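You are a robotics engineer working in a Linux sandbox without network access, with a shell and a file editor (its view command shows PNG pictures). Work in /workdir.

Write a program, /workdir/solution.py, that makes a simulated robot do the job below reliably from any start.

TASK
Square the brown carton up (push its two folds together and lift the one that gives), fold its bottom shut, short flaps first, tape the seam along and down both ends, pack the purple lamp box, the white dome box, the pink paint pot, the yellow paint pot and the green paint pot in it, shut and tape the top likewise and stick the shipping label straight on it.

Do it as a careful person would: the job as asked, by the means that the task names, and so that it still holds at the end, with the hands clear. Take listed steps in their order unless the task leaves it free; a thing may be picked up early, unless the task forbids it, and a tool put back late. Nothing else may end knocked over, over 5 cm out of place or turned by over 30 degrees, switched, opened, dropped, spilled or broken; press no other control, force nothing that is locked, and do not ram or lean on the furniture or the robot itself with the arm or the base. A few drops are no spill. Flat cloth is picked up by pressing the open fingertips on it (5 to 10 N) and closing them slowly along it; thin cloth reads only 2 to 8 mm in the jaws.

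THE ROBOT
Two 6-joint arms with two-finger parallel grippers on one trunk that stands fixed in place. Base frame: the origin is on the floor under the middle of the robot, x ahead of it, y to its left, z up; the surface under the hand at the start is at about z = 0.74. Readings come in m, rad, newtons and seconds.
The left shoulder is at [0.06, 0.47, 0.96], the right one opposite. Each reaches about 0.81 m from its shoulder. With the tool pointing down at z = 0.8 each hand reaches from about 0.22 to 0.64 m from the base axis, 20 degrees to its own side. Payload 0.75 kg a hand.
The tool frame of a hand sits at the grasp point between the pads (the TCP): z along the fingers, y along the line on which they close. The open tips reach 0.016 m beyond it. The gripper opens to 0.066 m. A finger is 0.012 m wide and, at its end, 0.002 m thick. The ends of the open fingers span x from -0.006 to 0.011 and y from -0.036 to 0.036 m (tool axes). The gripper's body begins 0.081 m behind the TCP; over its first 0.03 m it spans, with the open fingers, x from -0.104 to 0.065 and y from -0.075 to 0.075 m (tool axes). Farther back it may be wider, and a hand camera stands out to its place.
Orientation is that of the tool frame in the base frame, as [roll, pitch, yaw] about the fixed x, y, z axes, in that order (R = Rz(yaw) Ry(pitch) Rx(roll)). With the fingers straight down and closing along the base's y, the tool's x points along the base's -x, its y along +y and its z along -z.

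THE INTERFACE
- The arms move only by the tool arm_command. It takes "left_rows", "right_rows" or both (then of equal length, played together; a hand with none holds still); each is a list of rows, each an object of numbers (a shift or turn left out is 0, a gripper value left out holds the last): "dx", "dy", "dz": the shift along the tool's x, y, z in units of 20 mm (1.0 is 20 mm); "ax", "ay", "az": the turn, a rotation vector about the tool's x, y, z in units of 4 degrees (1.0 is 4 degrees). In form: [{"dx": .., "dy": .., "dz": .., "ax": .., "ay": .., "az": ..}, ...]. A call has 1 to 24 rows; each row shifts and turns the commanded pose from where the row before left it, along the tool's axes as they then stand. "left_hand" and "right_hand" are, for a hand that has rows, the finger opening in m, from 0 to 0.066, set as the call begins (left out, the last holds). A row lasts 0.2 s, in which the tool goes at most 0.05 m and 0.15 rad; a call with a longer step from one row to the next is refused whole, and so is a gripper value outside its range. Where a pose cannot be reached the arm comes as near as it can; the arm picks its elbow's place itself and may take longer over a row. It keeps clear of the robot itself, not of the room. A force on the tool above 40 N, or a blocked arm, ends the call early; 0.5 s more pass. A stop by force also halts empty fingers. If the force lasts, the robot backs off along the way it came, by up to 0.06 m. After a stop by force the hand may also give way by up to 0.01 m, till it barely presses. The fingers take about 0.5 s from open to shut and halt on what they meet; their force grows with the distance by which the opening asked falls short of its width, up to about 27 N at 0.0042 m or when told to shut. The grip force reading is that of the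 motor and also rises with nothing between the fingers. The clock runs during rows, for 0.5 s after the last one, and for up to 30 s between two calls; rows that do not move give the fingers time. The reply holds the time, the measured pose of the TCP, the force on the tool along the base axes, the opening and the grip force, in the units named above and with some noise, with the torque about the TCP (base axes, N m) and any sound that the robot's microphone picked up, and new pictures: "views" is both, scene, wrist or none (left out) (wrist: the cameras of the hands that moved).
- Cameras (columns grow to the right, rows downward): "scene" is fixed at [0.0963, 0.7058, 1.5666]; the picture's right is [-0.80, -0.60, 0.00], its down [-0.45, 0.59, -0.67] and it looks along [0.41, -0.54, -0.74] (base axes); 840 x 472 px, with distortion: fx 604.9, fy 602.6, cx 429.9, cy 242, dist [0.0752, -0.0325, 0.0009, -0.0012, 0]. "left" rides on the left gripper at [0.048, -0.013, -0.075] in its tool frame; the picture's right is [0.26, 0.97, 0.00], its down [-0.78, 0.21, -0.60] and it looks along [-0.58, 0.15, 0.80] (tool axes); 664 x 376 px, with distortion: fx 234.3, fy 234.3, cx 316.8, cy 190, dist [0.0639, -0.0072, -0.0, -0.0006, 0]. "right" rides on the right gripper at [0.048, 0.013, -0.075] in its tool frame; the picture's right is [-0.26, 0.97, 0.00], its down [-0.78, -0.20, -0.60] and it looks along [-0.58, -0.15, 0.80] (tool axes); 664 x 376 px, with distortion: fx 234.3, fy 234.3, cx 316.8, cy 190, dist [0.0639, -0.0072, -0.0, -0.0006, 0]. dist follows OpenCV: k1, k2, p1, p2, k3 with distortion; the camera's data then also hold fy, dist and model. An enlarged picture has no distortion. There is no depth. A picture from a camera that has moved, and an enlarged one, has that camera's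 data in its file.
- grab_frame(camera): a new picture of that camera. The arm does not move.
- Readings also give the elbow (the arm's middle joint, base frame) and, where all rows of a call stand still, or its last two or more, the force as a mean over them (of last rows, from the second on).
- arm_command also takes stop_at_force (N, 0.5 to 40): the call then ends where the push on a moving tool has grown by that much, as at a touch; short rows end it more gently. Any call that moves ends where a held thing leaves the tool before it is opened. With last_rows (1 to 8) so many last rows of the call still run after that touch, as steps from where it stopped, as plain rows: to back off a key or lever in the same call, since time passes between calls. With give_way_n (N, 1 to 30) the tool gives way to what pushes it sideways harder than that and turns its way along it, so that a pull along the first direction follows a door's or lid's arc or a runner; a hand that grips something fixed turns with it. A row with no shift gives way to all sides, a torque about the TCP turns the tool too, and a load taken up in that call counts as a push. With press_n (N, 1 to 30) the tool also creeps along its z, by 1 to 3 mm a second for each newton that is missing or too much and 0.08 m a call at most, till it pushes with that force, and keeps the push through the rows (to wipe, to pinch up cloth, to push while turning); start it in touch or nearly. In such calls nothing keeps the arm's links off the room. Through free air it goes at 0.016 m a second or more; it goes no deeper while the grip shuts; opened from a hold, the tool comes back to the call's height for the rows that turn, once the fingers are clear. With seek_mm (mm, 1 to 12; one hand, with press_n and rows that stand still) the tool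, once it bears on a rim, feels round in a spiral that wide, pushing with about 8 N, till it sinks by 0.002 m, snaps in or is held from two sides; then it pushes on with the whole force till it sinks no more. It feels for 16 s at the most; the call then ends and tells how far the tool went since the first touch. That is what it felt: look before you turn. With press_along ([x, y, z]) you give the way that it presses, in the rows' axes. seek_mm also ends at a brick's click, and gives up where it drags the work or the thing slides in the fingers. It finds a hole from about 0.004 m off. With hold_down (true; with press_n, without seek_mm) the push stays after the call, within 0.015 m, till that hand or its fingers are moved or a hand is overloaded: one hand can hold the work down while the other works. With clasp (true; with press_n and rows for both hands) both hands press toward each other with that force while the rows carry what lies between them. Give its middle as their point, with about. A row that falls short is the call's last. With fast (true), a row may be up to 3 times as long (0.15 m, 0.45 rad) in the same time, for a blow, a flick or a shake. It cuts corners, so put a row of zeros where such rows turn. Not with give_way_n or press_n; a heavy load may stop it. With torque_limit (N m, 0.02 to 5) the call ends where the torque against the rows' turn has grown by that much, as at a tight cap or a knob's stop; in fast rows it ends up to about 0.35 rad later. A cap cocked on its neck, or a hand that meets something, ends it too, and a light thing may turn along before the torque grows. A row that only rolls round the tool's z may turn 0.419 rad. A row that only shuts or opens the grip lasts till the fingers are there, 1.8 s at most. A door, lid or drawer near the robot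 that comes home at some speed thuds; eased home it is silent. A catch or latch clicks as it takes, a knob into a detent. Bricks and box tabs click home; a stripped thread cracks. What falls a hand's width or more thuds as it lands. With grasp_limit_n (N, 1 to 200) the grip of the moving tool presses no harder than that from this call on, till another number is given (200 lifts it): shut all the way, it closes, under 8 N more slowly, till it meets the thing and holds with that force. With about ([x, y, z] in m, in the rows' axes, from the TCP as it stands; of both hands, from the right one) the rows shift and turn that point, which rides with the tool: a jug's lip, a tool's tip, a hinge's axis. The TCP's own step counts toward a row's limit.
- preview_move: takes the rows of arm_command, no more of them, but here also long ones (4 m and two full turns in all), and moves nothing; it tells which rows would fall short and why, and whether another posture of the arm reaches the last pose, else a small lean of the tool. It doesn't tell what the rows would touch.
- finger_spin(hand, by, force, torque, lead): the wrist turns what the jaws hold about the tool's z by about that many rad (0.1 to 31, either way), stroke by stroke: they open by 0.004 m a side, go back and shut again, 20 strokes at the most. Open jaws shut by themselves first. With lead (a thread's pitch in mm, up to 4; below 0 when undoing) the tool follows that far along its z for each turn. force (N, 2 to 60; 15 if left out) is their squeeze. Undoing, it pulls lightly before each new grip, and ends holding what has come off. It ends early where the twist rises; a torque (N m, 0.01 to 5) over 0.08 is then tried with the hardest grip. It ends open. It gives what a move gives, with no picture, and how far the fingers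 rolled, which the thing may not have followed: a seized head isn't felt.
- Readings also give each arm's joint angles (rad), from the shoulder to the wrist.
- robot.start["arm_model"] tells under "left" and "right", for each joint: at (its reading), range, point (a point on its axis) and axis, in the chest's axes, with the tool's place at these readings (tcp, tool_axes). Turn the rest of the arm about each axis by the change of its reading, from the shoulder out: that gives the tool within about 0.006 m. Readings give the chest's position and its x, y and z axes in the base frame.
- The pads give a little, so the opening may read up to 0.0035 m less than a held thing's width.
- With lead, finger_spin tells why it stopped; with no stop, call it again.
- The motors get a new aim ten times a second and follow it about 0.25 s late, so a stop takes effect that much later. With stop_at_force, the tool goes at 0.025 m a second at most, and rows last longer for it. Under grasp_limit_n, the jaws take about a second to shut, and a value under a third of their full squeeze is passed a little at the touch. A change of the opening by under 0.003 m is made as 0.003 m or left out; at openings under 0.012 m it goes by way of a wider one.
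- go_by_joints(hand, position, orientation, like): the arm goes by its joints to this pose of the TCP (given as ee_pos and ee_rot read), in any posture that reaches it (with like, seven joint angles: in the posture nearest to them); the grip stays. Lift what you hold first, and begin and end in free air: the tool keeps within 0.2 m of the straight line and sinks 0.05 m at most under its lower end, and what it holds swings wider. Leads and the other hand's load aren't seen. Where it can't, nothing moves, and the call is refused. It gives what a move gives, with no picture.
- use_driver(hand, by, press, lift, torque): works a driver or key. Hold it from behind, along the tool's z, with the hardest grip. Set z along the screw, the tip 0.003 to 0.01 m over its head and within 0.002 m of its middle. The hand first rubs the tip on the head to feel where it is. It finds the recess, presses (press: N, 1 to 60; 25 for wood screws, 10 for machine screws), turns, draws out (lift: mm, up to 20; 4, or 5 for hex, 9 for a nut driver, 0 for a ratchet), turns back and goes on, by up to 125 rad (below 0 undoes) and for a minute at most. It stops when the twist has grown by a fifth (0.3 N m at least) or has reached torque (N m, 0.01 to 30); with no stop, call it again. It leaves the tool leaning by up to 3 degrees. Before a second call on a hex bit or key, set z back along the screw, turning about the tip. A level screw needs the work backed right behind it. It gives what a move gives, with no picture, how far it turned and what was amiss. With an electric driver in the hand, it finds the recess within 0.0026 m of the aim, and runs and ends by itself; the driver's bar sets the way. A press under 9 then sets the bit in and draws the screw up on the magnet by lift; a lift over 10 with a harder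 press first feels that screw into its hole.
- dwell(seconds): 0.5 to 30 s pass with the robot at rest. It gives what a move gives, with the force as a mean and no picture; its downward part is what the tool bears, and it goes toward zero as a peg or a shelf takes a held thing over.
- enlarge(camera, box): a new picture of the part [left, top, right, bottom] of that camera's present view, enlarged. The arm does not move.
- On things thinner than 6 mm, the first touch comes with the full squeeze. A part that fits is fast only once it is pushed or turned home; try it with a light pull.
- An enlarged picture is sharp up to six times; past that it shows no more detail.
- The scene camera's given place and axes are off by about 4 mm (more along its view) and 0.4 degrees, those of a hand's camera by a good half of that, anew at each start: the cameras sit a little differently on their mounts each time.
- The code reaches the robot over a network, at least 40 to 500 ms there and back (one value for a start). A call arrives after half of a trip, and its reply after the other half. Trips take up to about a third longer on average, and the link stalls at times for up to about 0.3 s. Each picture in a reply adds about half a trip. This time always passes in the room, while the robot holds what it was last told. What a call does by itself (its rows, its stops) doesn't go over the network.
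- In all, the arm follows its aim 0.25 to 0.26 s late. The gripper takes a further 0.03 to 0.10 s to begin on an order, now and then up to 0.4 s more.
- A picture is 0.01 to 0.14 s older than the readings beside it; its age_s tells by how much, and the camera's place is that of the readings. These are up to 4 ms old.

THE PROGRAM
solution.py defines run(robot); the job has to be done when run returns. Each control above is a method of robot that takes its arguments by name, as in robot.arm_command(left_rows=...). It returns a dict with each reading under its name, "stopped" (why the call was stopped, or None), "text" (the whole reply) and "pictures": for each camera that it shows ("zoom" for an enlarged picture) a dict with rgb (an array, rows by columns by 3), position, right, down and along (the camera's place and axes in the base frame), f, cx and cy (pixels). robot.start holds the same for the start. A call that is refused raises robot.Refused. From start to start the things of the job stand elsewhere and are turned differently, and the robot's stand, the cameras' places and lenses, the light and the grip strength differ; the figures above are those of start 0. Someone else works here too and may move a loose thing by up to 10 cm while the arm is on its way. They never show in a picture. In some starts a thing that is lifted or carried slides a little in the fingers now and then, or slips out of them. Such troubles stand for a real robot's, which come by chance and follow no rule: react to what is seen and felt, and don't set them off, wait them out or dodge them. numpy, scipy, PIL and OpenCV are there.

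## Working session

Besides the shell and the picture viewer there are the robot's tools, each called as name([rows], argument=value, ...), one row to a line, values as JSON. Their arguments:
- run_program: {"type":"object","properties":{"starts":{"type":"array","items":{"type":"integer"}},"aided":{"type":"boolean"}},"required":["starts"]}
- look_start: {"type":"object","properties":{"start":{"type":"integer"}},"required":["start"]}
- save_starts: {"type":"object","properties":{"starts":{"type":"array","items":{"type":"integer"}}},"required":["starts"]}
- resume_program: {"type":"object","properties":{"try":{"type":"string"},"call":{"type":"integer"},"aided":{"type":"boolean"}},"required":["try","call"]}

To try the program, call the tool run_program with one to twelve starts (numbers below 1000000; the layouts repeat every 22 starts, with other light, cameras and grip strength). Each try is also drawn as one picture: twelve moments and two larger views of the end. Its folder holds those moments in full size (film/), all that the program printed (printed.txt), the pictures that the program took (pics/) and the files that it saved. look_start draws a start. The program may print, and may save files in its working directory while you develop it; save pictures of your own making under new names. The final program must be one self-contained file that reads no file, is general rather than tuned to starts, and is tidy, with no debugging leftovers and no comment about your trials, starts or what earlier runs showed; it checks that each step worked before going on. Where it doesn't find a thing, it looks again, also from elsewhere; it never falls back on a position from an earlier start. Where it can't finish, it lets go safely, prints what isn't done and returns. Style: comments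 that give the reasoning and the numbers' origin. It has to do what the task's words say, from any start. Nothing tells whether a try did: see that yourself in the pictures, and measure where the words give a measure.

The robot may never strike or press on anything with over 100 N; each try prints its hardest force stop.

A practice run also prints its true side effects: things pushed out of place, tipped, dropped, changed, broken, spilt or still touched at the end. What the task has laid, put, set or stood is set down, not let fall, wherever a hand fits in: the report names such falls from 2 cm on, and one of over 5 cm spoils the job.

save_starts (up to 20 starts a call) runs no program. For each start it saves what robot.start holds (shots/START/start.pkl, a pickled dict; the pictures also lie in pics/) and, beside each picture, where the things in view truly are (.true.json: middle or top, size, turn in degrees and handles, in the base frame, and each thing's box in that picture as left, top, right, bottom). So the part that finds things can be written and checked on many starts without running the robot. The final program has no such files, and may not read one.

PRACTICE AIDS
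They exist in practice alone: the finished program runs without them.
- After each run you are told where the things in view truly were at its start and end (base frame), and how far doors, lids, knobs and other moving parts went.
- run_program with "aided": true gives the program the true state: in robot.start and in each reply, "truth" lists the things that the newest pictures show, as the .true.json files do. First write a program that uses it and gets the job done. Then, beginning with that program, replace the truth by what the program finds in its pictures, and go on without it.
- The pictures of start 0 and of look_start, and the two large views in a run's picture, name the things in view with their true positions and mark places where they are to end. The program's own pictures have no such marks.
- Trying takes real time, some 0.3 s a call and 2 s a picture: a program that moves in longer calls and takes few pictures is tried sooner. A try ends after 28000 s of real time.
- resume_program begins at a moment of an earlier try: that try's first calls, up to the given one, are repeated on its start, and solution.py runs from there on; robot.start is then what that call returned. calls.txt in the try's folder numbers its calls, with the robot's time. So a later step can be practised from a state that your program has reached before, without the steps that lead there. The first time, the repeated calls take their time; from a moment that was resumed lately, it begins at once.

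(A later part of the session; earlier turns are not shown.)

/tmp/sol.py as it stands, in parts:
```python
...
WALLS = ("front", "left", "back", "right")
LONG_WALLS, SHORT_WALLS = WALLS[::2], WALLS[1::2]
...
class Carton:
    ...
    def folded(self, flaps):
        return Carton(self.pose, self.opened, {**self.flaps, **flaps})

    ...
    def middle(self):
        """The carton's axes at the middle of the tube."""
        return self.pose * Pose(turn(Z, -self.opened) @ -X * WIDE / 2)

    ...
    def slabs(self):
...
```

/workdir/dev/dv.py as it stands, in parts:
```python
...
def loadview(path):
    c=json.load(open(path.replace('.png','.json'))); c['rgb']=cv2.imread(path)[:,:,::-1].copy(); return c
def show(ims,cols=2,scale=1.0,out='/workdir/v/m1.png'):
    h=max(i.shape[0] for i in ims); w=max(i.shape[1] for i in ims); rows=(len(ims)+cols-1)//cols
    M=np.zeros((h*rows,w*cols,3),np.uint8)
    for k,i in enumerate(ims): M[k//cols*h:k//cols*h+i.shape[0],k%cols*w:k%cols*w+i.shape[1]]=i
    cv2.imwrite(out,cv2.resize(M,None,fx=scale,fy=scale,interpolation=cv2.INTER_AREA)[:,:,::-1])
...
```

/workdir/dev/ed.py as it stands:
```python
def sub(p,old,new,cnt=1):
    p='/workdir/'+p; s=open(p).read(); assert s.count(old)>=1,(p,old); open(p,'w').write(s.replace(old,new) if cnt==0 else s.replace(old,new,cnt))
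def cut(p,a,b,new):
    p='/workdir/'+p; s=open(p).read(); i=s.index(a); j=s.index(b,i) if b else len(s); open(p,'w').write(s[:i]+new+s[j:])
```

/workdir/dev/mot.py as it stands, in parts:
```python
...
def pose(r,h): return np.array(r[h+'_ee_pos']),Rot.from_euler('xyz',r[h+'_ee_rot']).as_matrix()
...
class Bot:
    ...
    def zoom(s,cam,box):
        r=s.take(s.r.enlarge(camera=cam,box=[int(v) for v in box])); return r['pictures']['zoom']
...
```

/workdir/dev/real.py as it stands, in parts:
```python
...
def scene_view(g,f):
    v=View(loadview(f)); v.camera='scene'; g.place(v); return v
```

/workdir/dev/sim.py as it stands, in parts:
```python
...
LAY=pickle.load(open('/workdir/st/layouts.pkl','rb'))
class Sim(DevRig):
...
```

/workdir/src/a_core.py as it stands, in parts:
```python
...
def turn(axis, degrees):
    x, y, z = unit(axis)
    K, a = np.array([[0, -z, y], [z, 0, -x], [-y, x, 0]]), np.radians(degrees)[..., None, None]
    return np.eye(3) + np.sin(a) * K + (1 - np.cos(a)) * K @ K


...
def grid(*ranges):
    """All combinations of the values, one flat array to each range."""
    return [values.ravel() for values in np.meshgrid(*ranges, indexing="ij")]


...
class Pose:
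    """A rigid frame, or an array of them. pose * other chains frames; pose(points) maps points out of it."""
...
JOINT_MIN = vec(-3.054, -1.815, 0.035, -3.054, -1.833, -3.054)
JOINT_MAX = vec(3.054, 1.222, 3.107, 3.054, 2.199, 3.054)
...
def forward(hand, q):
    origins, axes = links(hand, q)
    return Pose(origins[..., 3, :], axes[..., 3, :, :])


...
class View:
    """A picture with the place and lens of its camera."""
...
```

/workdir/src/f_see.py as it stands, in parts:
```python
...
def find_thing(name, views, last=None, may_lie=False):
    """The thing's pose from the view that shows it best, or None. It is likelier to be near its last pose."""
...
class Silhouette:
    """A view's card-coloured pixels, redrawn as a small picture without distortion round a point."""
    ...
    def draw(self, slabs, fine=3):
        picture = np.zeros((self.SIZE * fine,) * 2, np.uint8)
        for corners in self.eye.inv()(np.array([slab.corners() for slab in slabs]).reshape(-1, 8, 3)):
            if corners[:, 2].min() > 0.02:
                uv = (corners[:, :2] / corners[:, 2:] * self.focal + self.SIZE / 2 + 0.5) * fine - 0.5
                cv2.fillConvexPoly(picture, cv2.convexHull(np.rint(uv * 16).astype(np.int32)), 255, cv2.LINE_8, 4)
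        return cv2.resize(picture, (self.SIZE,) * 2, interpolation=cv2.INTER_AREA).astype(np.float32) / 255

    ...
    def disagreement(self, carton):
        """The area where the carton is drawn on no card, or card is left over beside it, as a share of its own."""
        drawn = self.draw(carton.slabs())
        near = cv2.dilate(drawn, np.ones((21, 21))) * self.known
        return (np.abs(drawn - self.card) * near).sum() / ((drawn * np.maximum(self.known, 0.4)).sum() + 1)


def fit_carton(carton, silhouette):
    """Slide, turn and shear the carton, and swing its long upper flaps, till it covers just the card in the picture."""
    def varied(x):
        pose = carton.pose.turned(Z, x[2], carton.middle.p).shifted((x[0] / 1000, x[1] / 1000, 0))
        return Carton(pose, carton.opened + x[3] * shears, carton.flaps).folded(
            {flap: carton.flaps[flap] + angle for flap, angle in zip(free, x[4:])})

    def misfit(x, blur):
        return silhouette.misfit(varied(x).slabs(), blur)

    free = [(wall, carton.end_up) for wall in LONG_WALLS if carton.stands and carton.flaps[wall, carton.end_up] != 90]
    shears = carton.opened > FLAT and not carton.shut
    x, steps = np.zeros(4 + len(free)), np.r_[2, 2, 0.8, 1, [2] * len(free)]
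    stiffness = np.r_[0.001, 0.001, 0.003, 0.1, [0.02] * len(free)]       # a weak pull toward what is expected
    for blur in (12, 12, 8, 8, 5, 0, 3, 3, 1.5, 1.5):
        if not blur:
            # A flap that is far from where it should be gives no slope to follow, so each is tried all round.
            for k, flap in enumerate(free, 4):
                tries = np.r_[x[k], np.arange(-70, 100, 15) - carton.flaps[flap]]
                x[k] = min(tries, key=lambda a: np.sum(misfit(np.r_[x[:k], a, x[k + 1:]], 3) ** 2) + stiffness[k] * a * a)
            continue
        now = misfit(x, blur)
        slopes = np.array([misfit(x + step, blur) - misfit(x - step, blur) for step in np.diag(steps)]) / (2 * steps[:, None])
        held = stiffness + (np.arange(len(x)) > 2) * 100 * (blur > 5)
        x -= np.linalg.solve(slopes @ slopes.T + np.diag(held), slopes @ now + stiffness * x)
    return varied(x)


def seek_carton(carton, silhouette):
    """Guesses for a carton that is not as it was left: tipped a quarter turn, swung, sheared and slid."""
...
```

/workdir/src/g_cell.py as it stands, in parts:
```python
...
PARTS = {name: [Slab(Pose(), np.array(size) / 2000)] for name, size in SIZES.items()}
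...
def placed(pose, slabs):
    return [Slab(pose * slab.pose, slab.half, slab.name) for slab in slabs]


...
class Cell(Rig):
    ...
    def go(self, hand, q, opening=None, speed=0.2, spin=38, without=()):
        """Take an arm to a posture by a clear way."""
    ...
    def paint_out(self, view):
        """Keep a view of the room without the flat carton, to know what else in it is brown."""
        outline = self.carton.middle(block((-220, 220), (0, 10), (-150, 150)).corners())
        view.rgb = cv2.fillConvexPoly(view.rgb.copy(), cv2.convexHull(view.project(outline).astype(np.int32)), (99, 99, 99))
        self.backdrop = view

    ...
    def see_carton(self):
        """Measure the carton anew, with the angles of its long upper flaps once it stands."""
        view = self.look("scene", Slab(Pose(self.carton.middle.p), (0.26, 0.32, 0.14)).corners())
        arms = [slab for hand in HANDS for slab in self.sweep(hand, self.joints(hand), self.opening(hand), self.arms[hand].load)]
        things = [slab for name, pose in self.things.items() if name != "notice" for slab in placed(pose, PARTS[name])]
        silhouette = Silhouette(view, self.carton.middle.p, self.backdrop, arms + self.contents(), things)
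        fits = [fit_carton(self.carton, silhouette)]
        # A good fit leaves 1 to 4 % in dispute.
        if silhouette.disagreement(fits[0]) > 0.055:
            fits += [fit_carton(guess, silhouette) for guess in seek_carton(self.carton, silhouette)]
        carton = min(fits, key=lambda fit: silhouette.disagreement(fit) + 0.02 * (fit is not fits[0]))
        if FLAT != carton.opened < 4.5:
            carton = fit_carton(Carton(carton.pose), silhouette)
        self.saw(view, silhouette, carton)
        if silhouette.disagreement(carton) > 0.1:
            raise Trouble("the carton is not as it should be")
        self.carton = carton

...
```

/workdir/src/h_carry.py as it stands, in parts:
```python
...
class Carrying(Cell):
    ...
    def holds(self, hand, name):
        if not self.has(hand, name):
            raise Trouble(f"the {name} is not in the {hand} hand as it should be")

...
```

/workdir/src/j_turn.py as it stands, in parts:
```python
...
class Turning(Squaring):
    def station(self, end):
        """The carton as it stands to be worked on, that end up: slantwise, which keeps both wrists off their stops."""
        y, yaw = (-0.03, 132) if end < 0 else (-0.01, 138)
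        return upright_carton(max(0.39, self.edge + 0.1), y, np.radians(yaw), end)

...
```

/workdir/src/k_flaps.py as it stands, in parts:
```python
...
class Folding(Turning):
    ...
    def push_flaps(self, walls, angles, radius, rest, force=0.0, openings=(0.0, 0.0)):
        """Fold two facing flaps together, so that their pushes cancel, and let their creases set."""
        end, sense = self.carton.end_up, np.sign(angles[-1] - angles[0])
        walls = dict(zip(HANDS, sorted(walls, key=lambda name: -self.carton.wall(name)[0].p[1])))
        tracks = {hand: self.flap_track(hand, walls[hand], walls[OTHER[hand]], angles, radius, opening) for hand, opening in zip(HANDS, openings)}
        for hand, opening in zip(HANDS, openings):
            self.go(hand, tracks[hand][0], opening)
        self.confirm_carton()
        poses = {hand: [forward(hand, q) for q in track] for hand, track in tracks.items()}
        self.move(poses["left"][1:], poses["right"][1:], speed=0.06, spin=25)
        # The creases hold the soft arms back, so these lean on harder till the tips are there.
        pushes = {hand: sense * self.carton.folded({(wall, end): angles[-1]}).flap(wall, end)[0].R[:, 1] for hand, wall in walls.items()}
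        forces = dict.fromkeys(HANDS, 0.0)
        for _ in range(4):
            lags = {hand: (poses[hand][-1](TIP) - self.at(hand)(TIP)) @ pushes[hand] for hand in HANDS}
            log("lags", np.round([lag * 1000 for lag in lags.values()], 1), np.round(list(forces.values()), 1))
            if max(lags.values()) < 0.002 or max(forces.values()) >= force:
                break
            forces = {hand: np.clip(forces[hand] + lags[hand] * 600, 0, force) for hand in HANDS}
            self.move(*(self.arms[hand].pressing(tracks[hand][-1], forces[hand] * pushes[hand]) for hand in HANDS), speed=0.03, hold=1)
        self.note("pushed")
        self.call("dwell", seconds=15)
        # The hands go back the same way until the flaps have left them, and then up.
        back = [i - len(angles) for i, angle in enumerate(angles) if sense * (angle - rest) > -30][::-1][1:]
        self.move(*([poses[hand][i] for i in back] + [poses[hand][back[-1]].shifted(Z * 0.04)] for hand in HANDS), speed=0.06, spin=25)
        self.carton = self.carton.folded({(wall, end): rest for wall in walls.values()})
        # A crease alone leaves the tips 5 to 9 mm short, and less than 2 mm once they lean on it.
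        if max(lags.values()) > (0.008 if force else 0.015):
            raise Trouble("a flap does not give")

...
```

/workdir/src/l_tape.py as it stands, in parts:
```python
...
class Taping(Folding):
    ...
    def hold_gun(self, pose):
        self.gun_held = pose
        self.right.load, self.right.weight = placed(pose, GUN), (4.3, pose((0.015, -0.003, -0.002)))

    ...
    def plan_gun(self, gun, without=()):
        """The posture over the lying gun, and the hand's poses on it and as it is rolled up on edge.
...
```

View /workdir/runs/094_start25/film.png

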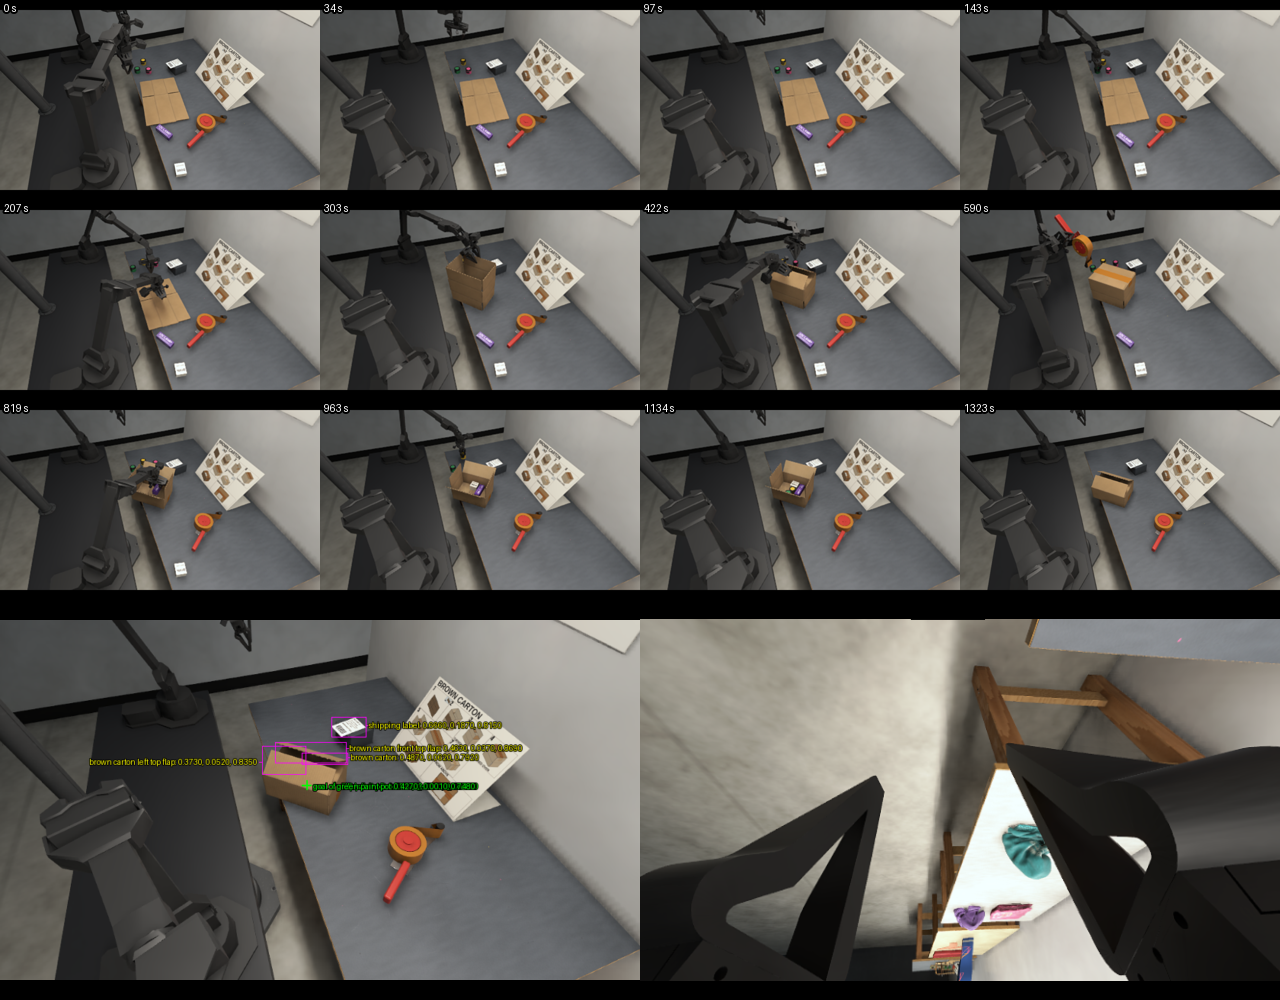

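```bash
cd /workdir && cat src/l_tape.py; python - <<'E'
import sys; sys.path.insert(0,'dev')
from dv import *
d='runs/094_start25/pics/'
import glob
print([f[-14:] for f in sorted(glob.glob(d+'*right.png'))])
show([cv2.imread(d+'589_right.png')[:,:,::-1],cv2.imread('runs/094_start23/film/10_307s.png')[:,:,::-1]],2)
E
```

```text
# ------------------------------------------------------------------- taping

# Parts of the gun's outline that the right camera sees while holding it: the handle's end and sides and
# the hub's rim, each with the width over which it is sampled, and its weight.
HUB = circle(35, 9.3, 26, 35.5, np.arange(110, 251, 8))
GUN_MARKS = [(np.array([(-0.151, y, 0.016, -1, 0, 0, 0) for y in np.linspace(-0.024, -0.011, 6)]), 0.004, 1),
             (np.array([(x, y, 0.014, 0, k, 0, 0) for x in (-0.14, -0.12, -0.1) for y, k in ((-0.0285, -1), (-0.006, 1))]), 0.002, 0.5),
             (HUB, 0.0015, 1)]
RIM = vec(0.140, -0.062, -0.029)         # where the roller's rim meets the table as the gun is rolled up
START = (-0.158, -0.026, -157, 0, 0)


class Taping(Folding):

    def gun_on_deck(self, x, z, pitch):
        """The gun's pose with its roller's axis at x, z of the deck and its nose `pitch` degrees up."""
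        R = turn(Y, pitch) @ np.c_[-X, Z, Y]
        return self.carton.deck * Pose(np.stack(np.broadcast_arrays(x, 0 * x, z), -1) - R @ ROLLER, R)

    def gun_track(self, stops, q):
        """Joint angles that lead the roller from stop to stop, and the push at each."""
        stops, track = np.array(stops, float), []
        fine = np.concatenate([stops[:1]] + [
            np.linspace(a, b, int(np.max(np.abs(b - a)[:3] / (0.012, 0.012, 5))) + 2)[1:] for a, b in zip(stops, stops[1:])])
        for x, z, pitch in fine[:, :3]:
            q = self.right.solve(self.gun_on_deck(x, z, pitch) * self.gun_held.inv(), q)
            track.append(q)
        return np.array(track), fine[:, 3:] @ self.carton.deck.R.T[[0, 2]]

    def gun_sweep(self, stops, q):
        return self.sweep("right", self.gun_track(stops, q)[0][::-3], 0.022, placed(self.gun_held, GUN))

    def pry(self):
        """How many degrees the gun is levered round between the pads, which forces them apart. They are 12.5 mm wide."""
        opening = self.opening("right")
        self.handle_width = min(self.handle_width, opening)
        angle = np.degrees(np.arccos(self.handle_width / np.hypot(opening, 0.0125)) - np.arctan2(0.0125, opening))
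        return angle if angle > 2.5 else 0.0

    def roll(self, stops, speed=0.03):
        """Lead the roller on through stops. Tells where it then is on the deck."""
        track, pushes = self.gun_track([self.stop] + stops, self.right.q)
        self.heard, self.stop = "", stops[-1]
        self.move(right=[self.right.pressing(q, push, self.gun_held(ROLLER)) for q, push in zip(track, pushes)][1:],
                  speed=speed, spin=15, hold=1)
        roll(self, np.round(self.stop, 3))
        self.holds("right", "gun")
        # The near wall levers the gun's nose down in the jaws; the top and the far wall lever it up.
        if any(self.stop[3:]):
            self.levered = -1 if self.stop[3] < 0 else 1
        self.hold_gun(self.gun_seat * Pose().turned(Z, self.levered * self.pry(), GUN_PINCH))
        return (self.carton.deck.inv() * self.at("right") * self.gun_held)(ROLLER)

    def hold_gun(self, pose):
        self.gun_held = pose
        self.right.load, self.right.weight = placed(pose, GUN), (4.3, pose((0.015, -0.003, -0.002)))

    def see_gun(self):
        """Find how the gun has drooped and slid in the jaws, by its red hub and the far end of its handle."""
        self.holds("right", "gun")
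        view = self.look("right")
        droop, slide, aside, sense = grid(np.arange(-12, 48), np.arange(-7, 8) * 0.002, np.arange(-2, 3) * 0.0015, [-1, 1])
        seats = GUN_GRIP.inv() * Pose(np.outer(slide, X)).turned(Y, droop, GUN_PINCH)
        poses = seats * Pose().turned(Z, sense * self.pry(), GUN_PINCH)
        image, seen = likeness(view, "gun"), self.at("right") * poses * Pose(np.outer(aside, Y))
        fits = sum(weight * contrast(view, [image], outline, seen, width) for outline, width, weight in GUN_MARKS)
        best = fits.argmax()
        log("see gun", round(fits[best], 2), droop[best], slide[best], aside[best], sense[best] * self.pry())
        # A true fit scores about 2, a false one up to 0.7.
        if fits[best] > 0.9:
            self.gun_seat, self.levered = seats[best], sense[best]
            self.hold_gun(poses[best])
        self.held("right", "gun", "seen")

    def plan_gun(self, gun, without=()):
        """The posture over the lying gun, and the hand's poses on it and as it is rolled up on edge.

        Lifted flat, the gun would twist in all but the strongest grip; so its roller stays on the table meanwhile."""
        # The wrist stays bent upward, as in taping. For that the forearm's roll has to be off its stop, so the fingers come aslant.
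        slant, swing = grid(np.arange(0, 21), [0, -0.15, -0.3, -0.45, -0.6])
        # The shoulder cannot lift the gun further out than 0.55 m, so it is drawn in meanwhile.
        draw, grip = np.clip(np.linalg.norm((gun.p - SHOULDER["right"])[:2]) - 0.5, 0, 0.08), self.gun_held.inv()
        on = gun * Pose().turned(X, slant, GUN_PINCH) * grip
        rolled = [gun * Pose(np.outer((angle / 70) ** 2, -X * draw)) * Pose().turned(X, angle, RIM).turned(Y, angle ** 2 / 330, RIM)
                  .turned(Z, swing * (angle - slant), RIM) * grip for angle in np.maximum(slant, np.c_[[0, 25, 40, 55, 70]])]
        steps, room = stack([on * Pose(-Z * 0.08), on, *rolled, rolled[-1].shifted(Z * 0.05)]), self.obstacles("right", ["gun", *without])[1:]
        bare, laden = (self.gaps("right", room, 0.04, load) for load in ((), placed(self.gun_held, GUN)))
        i, track, cost = best_track(
            self.right, steps, lambda q, k: np.where(q[:, 4] < 0, crowding(bare(q)) + (k > 2 and crowding(laden(q), -0.01)), np.inf), slant - swing)
        log("gun", slant[i], swing[i], round(cost, 1), track[1], track[-1])
        return track, [steps[i, k] for k in range(1, len(track))]

    def take_gun(self):
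        arm, planned, self.gun_held = self.right, self.things["gun"], GUN_GRIP.inv()
        track, way = self.plan_gun(planned)
        self.go("right", track[0], 0.05)
        take = self.see_thing("gun", "right") * way[0]
        # The fingers come down well behind the roll, and from there its hub shows just how far to go on.
        back = planned.R @ (-0.008 * X)
        self.move(right=[take.shifted(back) * Pose(-Z * 0.05), take.shifted(back)], speed=0.08)
        self.settle("right")
        view, shifts = self.look("right"), np.stack(grid(np.arange(-16, 17) * 0.0005, np.arange(-8, 9) * 0.001, [0]), -1)
        fits = contrast(view, [likeness(view, "gun")], HUB, self.things["gun"] * Pose(shifts), 0.001)
        log("hub", fits.max(), shifts[fits.argmax()])
        if fits.max() < 0.25:
            raise Trouble("the gun was moved")
        gun = self.things["gun"] * Pose(shifts[fits.argmax()])
        way = [gun * planned.inv() * pose for pose in way]
        self.move(right=way[0], speed=0.03)
        self.settle("right")
        self.grip("right", 0.0)
        self.move(right=way[1], speed=0.02)
        self.holds("right", "gun")
        self.held("right", "gun", "gripped")
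        self.taken = (self.things.pop("gun"), track[0], track[1])
        if not self.gun_home or (self.gun_home.gap(gun)[0] > 0.04 and "gun" not in self.fallen):
            self.gun_home = gun
        arm.carried, arm.trim = "gun", np.zeros(6)
        self.gun_seat, self.levered, self.handle_width = self.gun_held, -1, 0.0222
        self.hold_gun(self.gun_seat)
        self.move(right=way[2:], speed=0.06, spin=25)

    def put_gun_back(self):
        arm = self.right
        self.see_gun()
        track, way = self.plan_gun(self.gun_home)
        self.go("right", track[-1])
        self.holds("right", "gun")
        self.move(right=way[-2:0:-1], speed=0.06, spin=25)
        self.held("right", "gun", "down")
        arm.unload()
        self.things["gun"], self.gun_held = self.gun_home, GUN_GRIP.inv()
        self.move(right=way[0], speed=0.02, widths={"right": self.opening("right") + 0.008})
        self.grip("right", 0.05)
        self.move(right=way[0] * Pose(-Z * 0.07), speed=0.08)

    def start_strip(self):
        """Press the roller on the far wall till the tape is heard to run off. Tells the wall's place and the push."""
        self.stop = START
        self.save("pre")
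        self.roll([START])
        for k, force in enumerate((5, 7, 9, 11)):
            x = self.roll([(-0.136, -0.026 + 0.002 * k + dz, -157, force, 0) for dz in (0, 0.004)])[0]
            if "rip" in self.heard:
                return np.clip(x, -0.142, -0.13), force
        self.roll([START])
        raise Trouble("the tape does not take")

    def run_tape(self, stops, speed=0.03):
        """Roll on with the tape stuck down. It tears where the roller goes far without pressing it on."""
        place = self.roll(stops, speed)
        if "snap" in self.heard:
            raise Trouble("the tape tore")
        return place

    def lay_tail(self, z):
        """Take the roller round the near corner and down the wall. Tells the place that it was last aimed at."""
        # It has to come at the wall below the corner, or it rides up over it.
        high = self.run_tape([(0.128, z + 0.002, -62, 0, 0), (0.146, 0.008, -42, 0, 0), (0.148, -0.014, -27, 0, 0)])[2] + 0.014
        x, z = 0.139, -0.014 - np.clip(high, -0.006, 0.015)
        self.save("air")
        # The hand has to stay above the platform, so the wall has a long lever on the gun, and a weak grip gives way.
        # It grows firmer as it does so: the hand turns on after the gun until the push holds.
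        for _ in range(9):
            before = x, self.pry()
            x = np.clip(self.run_tape([(x, z, -27, -6, 0)])[0], 0.126, 0.155)
            if abs(x - before[0]) < 0.003 and self.pry() - before[1] < 1.5:
                break
        self.run_tape([(x, z - 0.016, -27, -6, 0)])
        self.run_tape([(x, -0.046, -27, -6, 0)])
        return x, -0.046

    def cut_strip(self, x, z):
        """Tip the gun forward on the near wall till its blade is heard to part the tape."""
        for force in (3.5, 6):
            for pitch in (44, 52, 58, 64):
                a = np.radians(pitch)
                self.roll([(x + max(0, 0.025 * np.sin(a) - 0.011 * np.cos(a) - 0.012), z, -pitch, -force, 0)])
                if "snap" in self.heard:
                    self.roll([(x + 0.035, z + 0.01, -pitch, 0, 0)])
                    return
            self.roll([(x, z, -27, -6, 0)])
        raise Trouble("the tape was not cut")

    def lay_strip(self):
        """Lay one strip from down the far end, along the seam, to down the near end, and cut it."""
        middle = (-0.03, 0.012, -90, 0, 0)
        first = [START, (-0.136, -0.007, -157, 0, 0), (-0.124, 0.02, -130, 0, 0), (-0.105, 0.012, -105, 0, 0), middle]
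        second = [middle, (0.116, 0.012, -76, 0, 0), (0.146, 0.008, -42, 0, 0),
                  (0.136, -0.014, -27, 0, 0), (0.136, -0.046, -27, 0, 0), (0.15, -0.046, -60, 0, 0)]
        q = min(postures("right", self.gun_on_deck(np.array(START[0]), *START[1:3]) * GUN_GRIP), key=lambda q: q[4])
        self.hold_down("left", [(x, 0, 0) for x in (0.05, 0.065, 0.08, 0.095)], OPEN, 18, self.gun_sweep(first, q), 0.075)
        self.note("hold")
        self.take_gun()
        self.go("right", self.gun_track([START], q)[0][0])
        self.see_gun()
        if self.gun_seat.gap(GUN_GRIP.inv())[1] > 10:
            raise Trouble("the gun has twisted in the jaws")
        self.move(right=self.gun_track(first + second, q)[0][0], speed=0.05)
        x, force = self.start_strip()
        self.run_tape([(x, -0.007, -157, force, 0), (x, 0.008, -145, 5, 0)])
        self.run_tape([(x + 0.012, 0.021, -128, 0, 0), (x + 0.028, 0.019, -108, 0, 0)])
        z = np.clip(self.run_tape([(x + 0.034, 0.012, -98, 0, -10)])[2], 0.008, 0.014)
        self.run_tape([(-0.06, z, -90, 0, -10), (-0.03, z, -90, 0, -10)], 0.04)
        # The strip holds the flaps by now, so the left hand can step aside and only keep the carton from sliding.
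        self.let_go("left")
        self.hold_down("left", [(x, y, 0) for x in (0.02, 0.05, 0.08) for y in (-0.052, -0.064)], 0.0, 16,
                       self.gun_sweep(second, self.right.q), 0.03, loose=False)
        self.note("hold2")
        self.save("hop")
        self.run_tape([(0.03, z, -86, 0, -10), (0.07, z, -82, 0, -10)], 0.04)
        self.run_tape([(0.116, z, -76, 0, -9)], 0.04)
        self.cut_strip(*self.lay_tail(z))
        self.move(right=self.right.aim.shifted(Z * 0.07), speed=0.08)
        self.let_go("left")
        self.park("left")
        self.put_gun_back()

    def tape(self):
        flaps = [(wall, self.carton.end_up) for wall in LONG_WALLS]
        try:
            self.plan_gun(self.things["gun"])
        except NoRoom:                # goods may stand in the way of the hand
            self.clear(WORK_SPACE + self.sweep("right", self.plan_gun(self.things["gun"], ITEMS)[0], 0.05, placed(self.gun_held, GUN)))
            self.park("right")
        try:
            self.lay_strip()
        except Trouble:
            self.carton = self.carton.folded(dict.fromkeys(flaps, 53))
            raise
        self.carton = self.carton.folded(dict.fromkeys(flaps, 80))            # to be seen
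        self.park("right")
        self.see_carton()
        if min(self.long_flaps()) < 72:
            raise Trouble("the tape does not hold the flaps")
        self.carton = self.carton.folded(dict.fromkeys(flaps, 90))
        self.carton.opened = SQUARE
['/000_right.png', '/023_right.png', '/025_right.png', '/026_right.png', '/028_right.png', '/029_right.png', '/031_right.png', '/032_right.png', '/034_right.png', '/044_right.png', '/049_right.png', '/205_right.png', '/210_right.png', '/223_right.png', '/260_right.png', '/347_right.png', '/350_right.png', '/365_right.png', '/372_right.png', '/384_right.png', '/387_right.png', '/399_right.png', '/589_right.png']
```

View /workdir/v/m1.png

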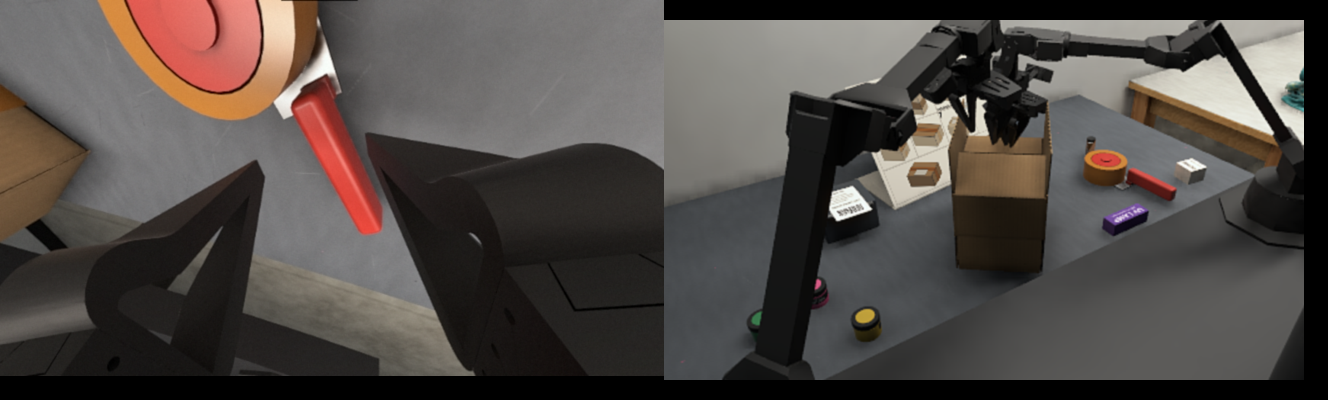

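```bash
cd /workdir/dev && cat sim.py | head -70; cat real.py; ls ../runs | grep -E "start(3|25)$"; cat > t_x.py <<'E'
from real import *
for f in ['205','589']:
    v=View(loadview(f'/workdir/runs/094_start25/pics/{f}_right.png')); p=find_thing('gun',[v]); print(f,p.p,np.degrees(np.arctan2(p.R[1,0],p.R[0,0])))
E
python t_x.py
```

```text
# the job with no robot: arms go where they are told, things are where they are believed
import sys,os; sys.path.insert(0,'/workdir/dev'); os.makedirs('/tmp/dry',exist_ok=True); os.chdir('/tmp/dry')
import dv
from dv import *
LAY=pickle.load(open('/workdir/st/layouts.pkl','rb'))
class Sim(DevRig):
    def __init__(s,k):
        L=LAY[k]; s.T={}; s.heard=''; s.n=0; s.rows=0; s.trail=[]; s.halt=True; s.arms={h:Arm(h) for h in HANDS}; s.left,s.right=s.arms['left'],s.arms['right']
        s.scene=View({**L['eye'],'rgb':np.zeros((472,840,3),np.uint8)}); s.scene_fix=Pose(); s.blank(); s.reply={'clock':0}
        s.rests={h:s.resting(h) for h in HANDS}
        for h,a in s.arms.items(): a.q=s.rests[h]; a.sent=a.aim; a.width=OPEN
        s.call('x'); s.things={n:Pose(*p) for n,p in L['things'].items()}; s.carton=flat_carton(*L['flat']); s.bound_table()
    def call(s,name,**a):
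        for h in HANDS:
            s.reply[h+'_joint angles']=np.insert(s.arms[h].q,2,0); s.reply[h+'_width']=s.arms[h].width; s.reply[h+'_force']=0
        s.rows+=len(a.get('left_rows',a.get('right_rows',[]))); s.n+=1; s.reply.update(stopped=None,text=''); s.heard+='rip'+(' snap' if getattr(s,'stop',None) and s.stop[3]<0 and s.stop[2]<-50 else ''); return s.reply
    def note(s,*a): pass
    def save(s,*a): pass
    def see_carton(s,*a,**k): pass
    def held(s,*a): pass
    def has(s,*a): return True
    def pinches(s,*a): pass
    def see_gun(s,*a,**k): pass
    def pry(s): return getattr(s,'PRY',25) if s.stop[0]>0.125 and s.levered<0 and (s.stop[3] or s.stop[2]<-43 and s.stop[1]<-0.02) else 0
    def feel_table(s,*a): return dict.fromkeys(HANDS,0.0)
    def look_round(s): [s.park(h) for h in HANDS]
    def bear(s,*a,**k): return (Squaring.bear(s,*a,**k),0.41-0.01*(a[0][-1][0]==21))[1]
    def play(s,tracks,*a,**k):
        for h,t in tracks.items(): s.trail+=[(getattr(s,'k',0),h,q,s.arms[h].width,s.arms[h].load) for q in t[::2]]
        return Rig.play(s,tracks,*a,**k)
    def at(s,hand): return forward(hand,getattr(s,'rest_on',{}).get(hand,s.joints(hand)))
    def see_thing(s,*a,**k): return Pose()
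    def look(s,*a,**k): pass
dv.likeness=lambda *a:None
dv.contrast=lambda v,i,o,poses,w:1-np.linalg.norm(poses.p-poses.p.mean(0),axis=1)
dv.snap=dv.roll=lambda *a,**k:None
dv.find_thing=lambda n,v,last=None:last if n=="label" and last.p[2]>0.83 else None
Arm.pressing=lambda s,q,*a:q
def plot(g,extra=(),txt=''):
    im=np.full((300,520,3),255,np.uint8); P=lambda p:(int((0.7-p[1])*370),int((0.9-p[0])*370))
    for x in np.arange(0.2,0.81,0.1): cv2.line(im,P((x,-0.7)),P((x,0.7)),(225,225,225),1)
    for y in np.arange(-0.6,0.61,0.1): cv2.line(im,P((0.1,y)),P((0.9,y)),(225,225,225) if abs(y)>.01 else (150,150,150),1)
    cv2.line(im,P((g.edge,-0.7)),P((g.edge,0.7)),(255,150,150),1)
    def draw(slabs,col):
        for b in slabs: cv2.polylines(im,[cv2.convexHull(np.array([P(c) for c in b.corners()]))],True,col,1)
    for slabs,col in extra: draw(slabs,col)
    C={'pink':(255,100,160),'yellow':(220,190,0),'green':(0,150,0),'lamp':(130,0,200),'dome':(0,150,200),'gun':(255,0,0)}
    for n,p in g.things.items(): draw(placed(p,PARTS[n]),C.get(n,(0,0,0)))
    draw(g.carton.slabs(),(170,120,60)); cv2.putText(im,txt,(5,20),0,0.55,(0,0,0),1); cv2.rectangle(im,(0,0),(519,299),(0,0,0)); return im
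def from_state(path):
    open('log.txt','w'); g=Sim(3); st=pickle.load(open(path if path[0]=='/' else '/workdir/runs/'+path,'rb')); rep=g.reply; g.__dict__.update(st); g.reply=rep; SHOULDER.update(st['shoulder']); g.T={}; g.halt=True; g.call('x'); return g
def tail(*keys): print(''.join(l[:200].rstrip()+'\n' for l in open('log.txt') if l.strip().startswith(keys)),end='')
# like sim, but with the real picture functions
import sys; sys.path.insert(0,'/workdir/dev')
import dv
keep={k:getattr(dv,k) for k in('likeness','contrast','find_thing')}
from sim import *
for k,v in keep.items(): setattr(dv,k,v); globals()[k]=v
def recs(d):
    rec=[]
    with open(d+'/rec.pkl','rb') as f:
        while True:
            try: rec+=pickle.load(f)
            except EOFError: return rec
def hand_view(g,f,rec):
    hand='left' if 'left' in f else 'right'; c=loadview(f)
    q=min((r[2] for r in rec if r[0]==hand),key=lambda q:np.linalg.norm(as_read(hand,q)((0.048,0.013*SENSE[hand],-0.075))-c['position'])+0.1*np.linalg.norm(as_read(hand,q).R@vec(-0.58,-0.15*SENSE[hand],0.8)-c['along']))
    v=View(c); v.camera=hand; v.read={hand:q}; v.given=as_read(hand,q).inv()*v.given; g.place(v); return v
def states(d): return sorted(glob.glob(d+'/c[0-9]*.pkl'),key=lambda f:int(f.split('/c')[-1][:-4]))
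def scene_view(g,f):
    v=View(loadview(f)); v.camera='scene'; g.place(v); return v
007_start3
065_start3
081_start3
082_start3
094_start25
205 [ 0.624  -0.3942  0.769 ] 19.5
589 [ 0.6205 -0.3926  0.769 ] 32.40000000000001
```

```bash
cd /workdir/dev && cat > t_x.py <<'E'
from sim import *
print([(k,np.round(LAY[k]['things']['gun'][0][:2],2).tolist(),round(np.degrees(np.arctan2(*LAY[k]['things']['gun'][1][[1,0],0])))) for k in range(22)])
g=Sim(3); g.things={k:v for k,v in g.things.items() if k in('gun','notice')}; g.carton=g.station(1).folded({(w,e):90 for w in WALLS for e in (1,-1)})
for x,y in [(0.62,-0.39),(0.62,-0.5),(0.62,-0.25),(0.7,-0.35),(0.52,-0.39),(0.45,-0.5),(0.45,-0.3)]:
    o=''
    for yaw in range(-50,51,10):
        open('log.txt','w')
        try:
            g.plan_gun(Pose((x,y,0.769),turn(Z,yaw))); w=open('log.txt').read().split(); o+=f' {yaw}:{w[1]}/{w[2]}/{w[3]}'
        except NoRoom: o+=f' {yaw}:--'
    print(x,y,o)
print(JOINT_MIN,JOINT_MAX)
E
python t_x.py
```

```text
Traceback (most recent call last):
  File "/workdir/dev/t_x.py", line 2, in <module>
    print([(k,np.round(LAY[k]['things']['gun'][0][:2],2).tolist(),round(np.degrees(np.arctan2(*LAY[k]['things']['gun'][1][[1,0],0])))) for k in range(22)])
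                       ~~~^^^
KeyError: 20
```

```bash
cd /workdir/dev && sed -i 's/for k in range(22)\])/for k in sorted(LAY)])/' t_x.py && python t_x.py
```

```text
[(0, [0.6, -0.36], 13), (1, [0.44, -0.42], 5), (2, [0.52, -0.34], 4), (3, [0.62, -0.39], 24), (4, [0.56, -0.36], 1), (5, [0.51, -0.32], -6), (6, [0.6, -0.45], 4), (7, [0.63, -0.26], 11), (8, [0.54, -0.34], 11), (9, [0.54, -0.47], 24), (10, [0.56, -0.39], 10), (11, [0.56, -0.34], 10), (12, [0.59, -0.44], 12), (13, [0.51, -0.34], 10), (14, [0.64, -0.38], 10), (15, [0.64, -0.35], -12), (16, [0.58, -0.24], 17), (17, [0.55, -0.31], 7), (18, [0.56, -0.34], 10), (19, [0.55, -0.31], 4)]
0.62 -0.39  -50:15/0.0/16.8 -40:13/0.0/14.7 -30:12/0.0/13.7 -20:11/0.0/12.7 -10:11/0.0/12.6 0:11/-0.15/12.8 10:11/-0.3/13.0 20:12/-0.45/14.2 30:13/-0.6/15.3 40:-- 50:--
0.62 -0.5  -50:13/0.0/14.7 -40:12/0.0/13.6 -30:11/0.0/12.7 -20:11/0.0/12.6 -10:11/-0.15/12.8 0:11/-0.3/13.0 10:12/-0.45/14.2 20:13/-0.6/15.4 30:-- 40:-- 50:--
0.62 -0.25  -50:-- -40:17/0.0/22.6 -30:14/0.0/15.8 -20:13/0.0/14.7 -10:12/0.0/13.7 0:11/0.0/12.7 10:11/0.0/15.5 20:11/-0.15/17.4 30:-- 40:-- 50:--
0.7 -0.35  -50:18/0.0/19.8 -40:15/0.0/16.8 -30:13/0.0/14.8 -20:12/0.0/13.8 -10:-- 0:-- 10:-- 20:-- 30:-- 40:-- 50:--
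0.52 -0.39  -50:14/0.0/15.7 -40:12/0.0/13.7 -30:11/0.0/12.6 -20:10/0.0/11.7 -10:10/0.0/11.6 0:10/-0.15/11.8 10:10/-0.15/11.9 20:11/-0.3/13.0 30:12/-0.45/14.2 40:14/-0.6/16.4 50:--
0.45 -0.5  -50:10/0.0/11.8 -40:9/0.0/10.8 -30:9/0.0/10.7 -20:9/0.0/10.6 -10:9/-0.15/10.9 0:10/-0.3/11.9 10:11/-0.3/13.0 20:12/-0.45/14.3 30:15/-0.6/17.4 40:-- 50:--
0.45 -0.3  -50:-- -40:-- -30:12/0.0/13.7 -20:10/0.0/11.8 -10:10/0.0/11.6 0:9/0.0/10.7 10:9/0.0/10.7 20:9/-0.15/10.9 30:10/-0.3/12.0 40:11/-0.45/13.2 50:13/-0.6/15.4
[-3.054 -1.815  0.035 -3.054 -1.833 -3.054] [3.054 1.222 3.107 3.054 2.199 3.054]
```

```bash
cd /workdir && cat > dev/t_gy.py <<'E'
import glob,pickle,sys,numpy as np
sys.path.insert(0,'/workdir/dev')
import dv
for d in sorted(glob.glob('/workdir/runs/*_start*')):
    if int(d.split('/')[-1][:3])<int(sys.argv[1]): continue
    o=[]
    for f in sorted(glob.glob(d+'/c[0-9]*.pkl'),key=lambda f:int(f.split('/c')[-1][:-4])):
        t=pickle.load(open(f,'rb')).get('T',{}).get('red tape gun')
        if t and t['tilt']<5:
            s=(t['centre'][0],t['centre'][1],t['yaw'])
            if not o or o[-1]!=s: o.append(s)
    if len(o)>1: print(d[-11:],o)
E
python dev/t_gy.py 86; grep -h "DROOP down\|see gun" runs/092_start3[56]/log.txt runs/091*/log.txt | cut -c1-170 | tail -24
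```

```text
086_start24 [(0.517, -0.338, 4.0), (0.522, -0.342, 5.0)]
089_start24 [(0.517, -0.338, 4.0), (0.506, -0.334, 23.0)]
092_start20 [(0.614, -0.215, 13.0), (0.611, -0.219, 18.0)]
092_start21 [(0.584, -0.221, 10.0), (0.575, -0.224, 18.0), (0.581, -0.227, 11.0)]
092_start30 [(0.536, -0.341, 11.0), (0.533, -0.339, 19.0), (0.533, -0.34, 19.0)]
092_start32 [(0.559, -0.386, 10.0), (0.546, -0.386, 29.0)]
092_start35 [(0.509, -0.336, 10.0), (0.5, -0.332, 25.0), (0.506, -0.332, 26.0)]
092_start36 [(0.635, -0.384, 10.0), (0.625, -0.384, 25.0), (0.627, -0.387, 22.0)]
092_start37 [(0.636, -0.347, -12.0), (0.636, -0.351, -12.0)]
see gun 2.07 3 0.004 -0.0015 -0.0
see gun 1.43 2 0.004 -0.003 -13.437000970378762
   DROOP down n=195/195 t=634.1 5.7 yaw 10.9 c=[ 3.  0. -5.] h=[-90. -17.   4.] tilt=5 w=0.0218 ff=25.9 model=[ -0.2   2.  -13.4]
see gun 2.0 3 0.004 -0.0015 -0.0
see gun 1.47 1 0.004 -0.003 -13.437000970378762
   DROOP down n=566/566 t=1666.8 5.3 yaw 10.1 c=[ 3.  0. -4.] h=[-90. -16.   5.] tilt=5 w=0.0218 ff=26.4 model=[ -0.1   1.  -13.4]
see gun 1.79 2 0.0 -0.0015 -0.0
see gun 1.41 1 0.004 0.0 -13.437000970378762
   DROOP down n=194/194 t=636.7 5.9 yaw 10.3 c=[-3. -0. -4.] h=[-96. -17.   5.] tilt=12 w=0.0218 ff=22.0 model=[ -0.1   1.  -13.4]
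see gun 1.78 -5 0.002 0.0 -0.0
see gun 1.33 -6 0.006 0.0015 -12.179819895634427
   DROOP down n=512/512 t=1611.7 -0.6 yaw 9.5 c=[-1. -1. -3.] h=[-95. -16.  -4.] tilt=15 w=0.0218 ff=21.8 model=[  0.6  -6.  -12.2]
```

```bash
cd /workdir && python - <<'E'
import sys; sys.path.insert(0,'dev')
from ed import *
sub('src/l_tape.py','''        track, way = self.plan_gun(self.gun_home)
        self.go("right", track[-1])
        self.holds("right", "gun")
''','''        self.go("right", self.plan_gun(self.gun_home)[0][-1])
        self.holds("right", "gun")
        # Once the table bears its roller, a gun that was levered round squares itself in the jaws again.
        self.hold_gun(self.gun_seat)
        way = self.plan_gun(self.gun_home)[1]
''')
sub('src/l_tape.py','grid(np.arange(0, 21), [0, -0.15, -0.3, -0.45, -0.6])','grid(np.arange(0, 26), np.arange(0.3, -1.3, -0.15))')
sub('src/l_tape.py','''np.inf), slant - swing)''','''np.inf), slant + 2 * abs(swing))''')
sub('src/f_see.py','''def fit_carton(carton, silhouette):
    """Slide, turn and shear the carton, and swing its long upper flaps, till it covers just the card in the picture."""''','''def fit_carton(carton, silhouette, walls=LONG_WALLS):
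    """Slide, turn and shear the carton, and swing these walls' upper flaps, till it covers just the card in the picture."""''')
sub('src/f_see.py','for wall in LONG_WALLS if carton.stands and','for wall in walls if carton.stands and')
sub('src/g_cell.py','''            fits += [fit_carton(guess, silhouette) for guess in seek_carton(self.carton, silhouette)]
''','''            fits += [fit_carton(fits[0], silhouette, WALLS)] + [fit_carton(guess, silhouette) for guess in seek_carton(self.carton, silhouette)]
''')
E
cd dev; sed -i '2d' t_x.py; python t_x.py; cat > t_y.py <<'E'
from real import *
g=Sim(1); d='/workdir/runs/094_start23/pics/'; fs=sorted(glob.glob(d+'*zoom.png')); print([f[-12:] for f in fs[-10:]],glob.glob(d+'*scene.png'))
g.scene_fix=Pose(); v=scene_view(g,fs[-1]); g.paint_out(scene_view(g,sorted(glob.glob(d+'*scene.png'))[1]))
g.carton=g.station(-1); print(g.carton.middle.p)
sil=Silhouette(v,g.carton.middle.p,g.backdrop,[],[s for n,p in g.things.items() if n!='notice' for s in placed(p,PARTS[n])])
a=fit_carton(g.carton,sil); b=fit_carton(a,sil,WALLS)
for c in(a,b): print(sil.disagreement(c),c.middle.p,c.pose.R[:,0],c.opened,{k:round(v) for k,v in c.flaps.items() if k[1]<0})
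E
python t_y.py
```

```text
0.62 -0.39  -50:15/0.0/16.8 -40:13/0.0/14.7 -30:12/0.0/13.7 -20:11/0.0/12.7 -10:11/0.0/12.6 0:11/-0.14999999999999997/13.0 10:11/-0.3/13.3 20:12/-0.45/14.6 30:13/-0.5999999999999999/15.9 40:15/-0.8999999999999999/18.6 50:--
0.62 -0.5  -50:13/0.0/14.7 -40:12/0.0/13.6 -30:11/0.0/12.7 -20:11/0.0/12.6 -10:11/-0.14999999999999997/13.0 0:11/-0.3/13.3 10:12/-0.45/14.6 20:13/-0.5999999999999999/16.0 30:-- 40:-- 50:--
0.62 -0.25  -50:-- -40:17/0.3/19.5 -30:14/0.0/15.8 -20:13/0.0/14.7 -10:12/0.0/13.7 0:11/0.0/12.7 10:11/0.0/15.5 20:11/-0.14999999999999997/17.6 30:-- 40:-- 50:--
0.7 -0.35  -50:18/0.0/19.8 -40:15/0.0/16.8 -30:13/0.0/14.8 -20:12/0.0/13.8 -10:23/0.0/24.8 0:-- 10:-- 20:-- 30:-- 40:-- 50:--
0.52 -0.39  -50:14/0.0/15.7 -40:12/0.0/13.7 -30:11/0.0/12.6 -20:10/0.0/11.7 -10:10/0.0/11.6 0:10/-0.14999999999999997/11.9 10:10/-0.14999999999999997/12.0 20:11/-0.3/13.3 30:12/-0.45/14.7 40:14/-0.5999999999999999/17.0 50:18/-0.75/21.3
0.45 -0.5  -50:10/0.0/11.8 -40:9/0.0/10.8 -30:9/0.0/10.7 -20:9/0.0/10.6 -10:9/-0.14999999999999997/11.0 0:10/-0.14999999999999997/12.1 10:11/-0.3/13.3 20:12/-0.45/14.7 30:15/-0.5999999999999999/18.0 40:21/-0.8999999999999999/24.6 50:--
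0.45 -0.3  -50:-- -40:14/0.15/16.1 -30:12/0.0/13.7 -20:10/0.0/11.8 -10:10/0.0/11.6 0:9/0.0/10.7 10:9/0.0/10.7 20:9/-0.14999999999999997/11.1 30:10/-0.3/12.3 40:11/-0.45/13.7 50:13/-0.5999999999999999/16.0
[-3.054 -1.815  0.035 -3.054 -1.833 -3.054] [3.054 1.222 3.107 3.054 2.199 3.054]
['121_zoom.png', '122_zoom.png', '124_zoom.png', '129_zoom.png', '146_zoom.png', '147_zoom.png', '149_zoom.png', '150_zoom.png', '151_zoom.png', '153_zoom.png'] ['/workdir/runs/094_start23/pics/000_scene.png', '/workdir/runs/094_start23/pics/004_scene.png']
[ 0.39  -0.03   0.876]
0.2638702 [ 0.3959 -0.015   0.876 ] [-0.8838  0.4679  0.    ] 83.25941075012727 {('front', -1): -2, ('left', -1): 0, ('back', -1): 14, ('right', -1): 0}
0.13124374 [ 0.4024 -0.0249  0.876 ] [-0.8625  0.5061  0.    ] 82.13602463405117 {('front', -1): -1, ('left', -1): -2, ('back', -1): 15, ('right', -1): 58}
```

```bash
cd /workdir && python - <<'E'
import sys; sys.path.insert(0,'dev')
from ed import *
sub('src/f_see.py','''def fit_carton(carton, silhouette, walls=LONG_WALLS):
    """Slide, turn and shear the carton, and swing these walls' upper flaps, till it covers just the card in the picture."""''','''def fit_carton(carton, silhouette):
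    """Slide, turn and shear the carton, and swing its upper flaps, till it covers just the card in the picture."""''')
sub('src/f_see.py','''    free = [(wall, carton.end_up) for wall in walls if carton.stands and carton.flaps[wall, carton.end_up] != 90]
''','''    # A flap that is shut, or a short one that has not been touched, is known well enough.
    free = [(wall, carton.end_up) for wall in WALLS
            if carton.stands and carton.flaps[wall, carton.end_up] not in ((90,) if wall in LONG_WALLS else (0, 90))]
''')
sub('src/g_cell.py','''[fit_carton(fits[0], silhouette, WALLS)] + ''','')
sub('src/k_flaps.py','''        poses = {hand: [forward(hand, q) for q in track] for hand, track in tracks.items()}
''','''        poses = {hand: [forward(hand, q) for q in track] for hand, track in tracks.items()}
        self.carton = self.carton.folded({(wall, end): 0.7 * rest for wall in walls.values()})        # a guess, should this fail
''')
E
cd dev; cat > t_y.py <<'E'
from real import *
g=Sim(1); d='/workdir/runs/094_start23/pics/'; fs=sorted(glob.glob(d+'*zoom.png'))
g.scene_fix=Pose(); v=scene_view(g,fs[-1]); g.paint_out(scene_view(g,sorted(glob.glob(d+'*scene.png'))[1]))
g.carton=g.station(-1).folded({(w,-1):63 for w in SHORT_WALLS}); print(g.carton.middle.p)
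sil=Silhouette(v,g.carton.middle.p,g.backdrop,[],[s for n,p in g.things.items() if n!='notice' for s in placed(p,PARTS[n])])
C=[fit_carton(g.carton,sil)]+[fit_carton(c,sil) for c in seek_carton(g.carton,sil)]
for c in C: print(sil.disagreement(c),c.middle.p,c.pose.R[:,0],c.opened,{k:round(v) for k,v in c.flaps.items() if k[1]<0})
show([np.dstack([sil.card,sil.draw(c.slabs()),sil.known*0.5])*255 for c in C[:4]]+[cv2.resize(v.rgb,(456,256))[:,100:356]],5)
E
python t_y.py
```

```text
[ 0.39  -0.03   0.876]
0.09518378 [ 0.4135 -0.0477  0.876 ] [-0.801   0.5986  0.    ] 88.29292287517882 {('front', -1): -1, ('left', -1): 63, ('back', -1): -1, ('right', -1): 64}
0.09631079 [ 0.4129 -0.0451  0.876 ] [-0.803  0.596  0.   ] 81.83418136800985 {('front', -1): -2, ('left', -1): 63, ('back', -1): -1, ('right', -1): 64}
0.09470227 [ 0.4136 -0.0481  0.876 ] [-0.8006  0.5992  0.    ] 89.76472415568772 {('front', -1): 0, ('left', -1): 63, ('back', -1): -1, ('right', -1): 64}
0.09881154 [ 0.4034 -0.0481  0.876 ] [-0.8029  0.5962  0.    ] 102.65564861314103 {('front', -1): 2, ('left', -1): 63, ('back', -1): -6, ('right', -1): 65}
0.0962128 [ 0.4127 -0.045   0.876 ] [-0.803  0.596  0.   ] 81.67911187619791 {('front', -1): -2, ('left', -1): 63, ('back', -1): -1, ('right', -1): 66}
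0.16033022 [ 0.4212 -0.0274  0.876 ] [-0.889  0.458  0.   ] 64.03675823486387 {('front', -1): -4, ('left', -1): 59, ('back', -1): 0, ('right', -1): 60}
0.09427883 [ 0.4135 -0.048   0.876 ] [-0.8006  0.5992  0.    ] 89.82137861358244 {('front', -1): 0, ('left', -1): 63, ('back', -1): -1, ('right', -1): 65}
```

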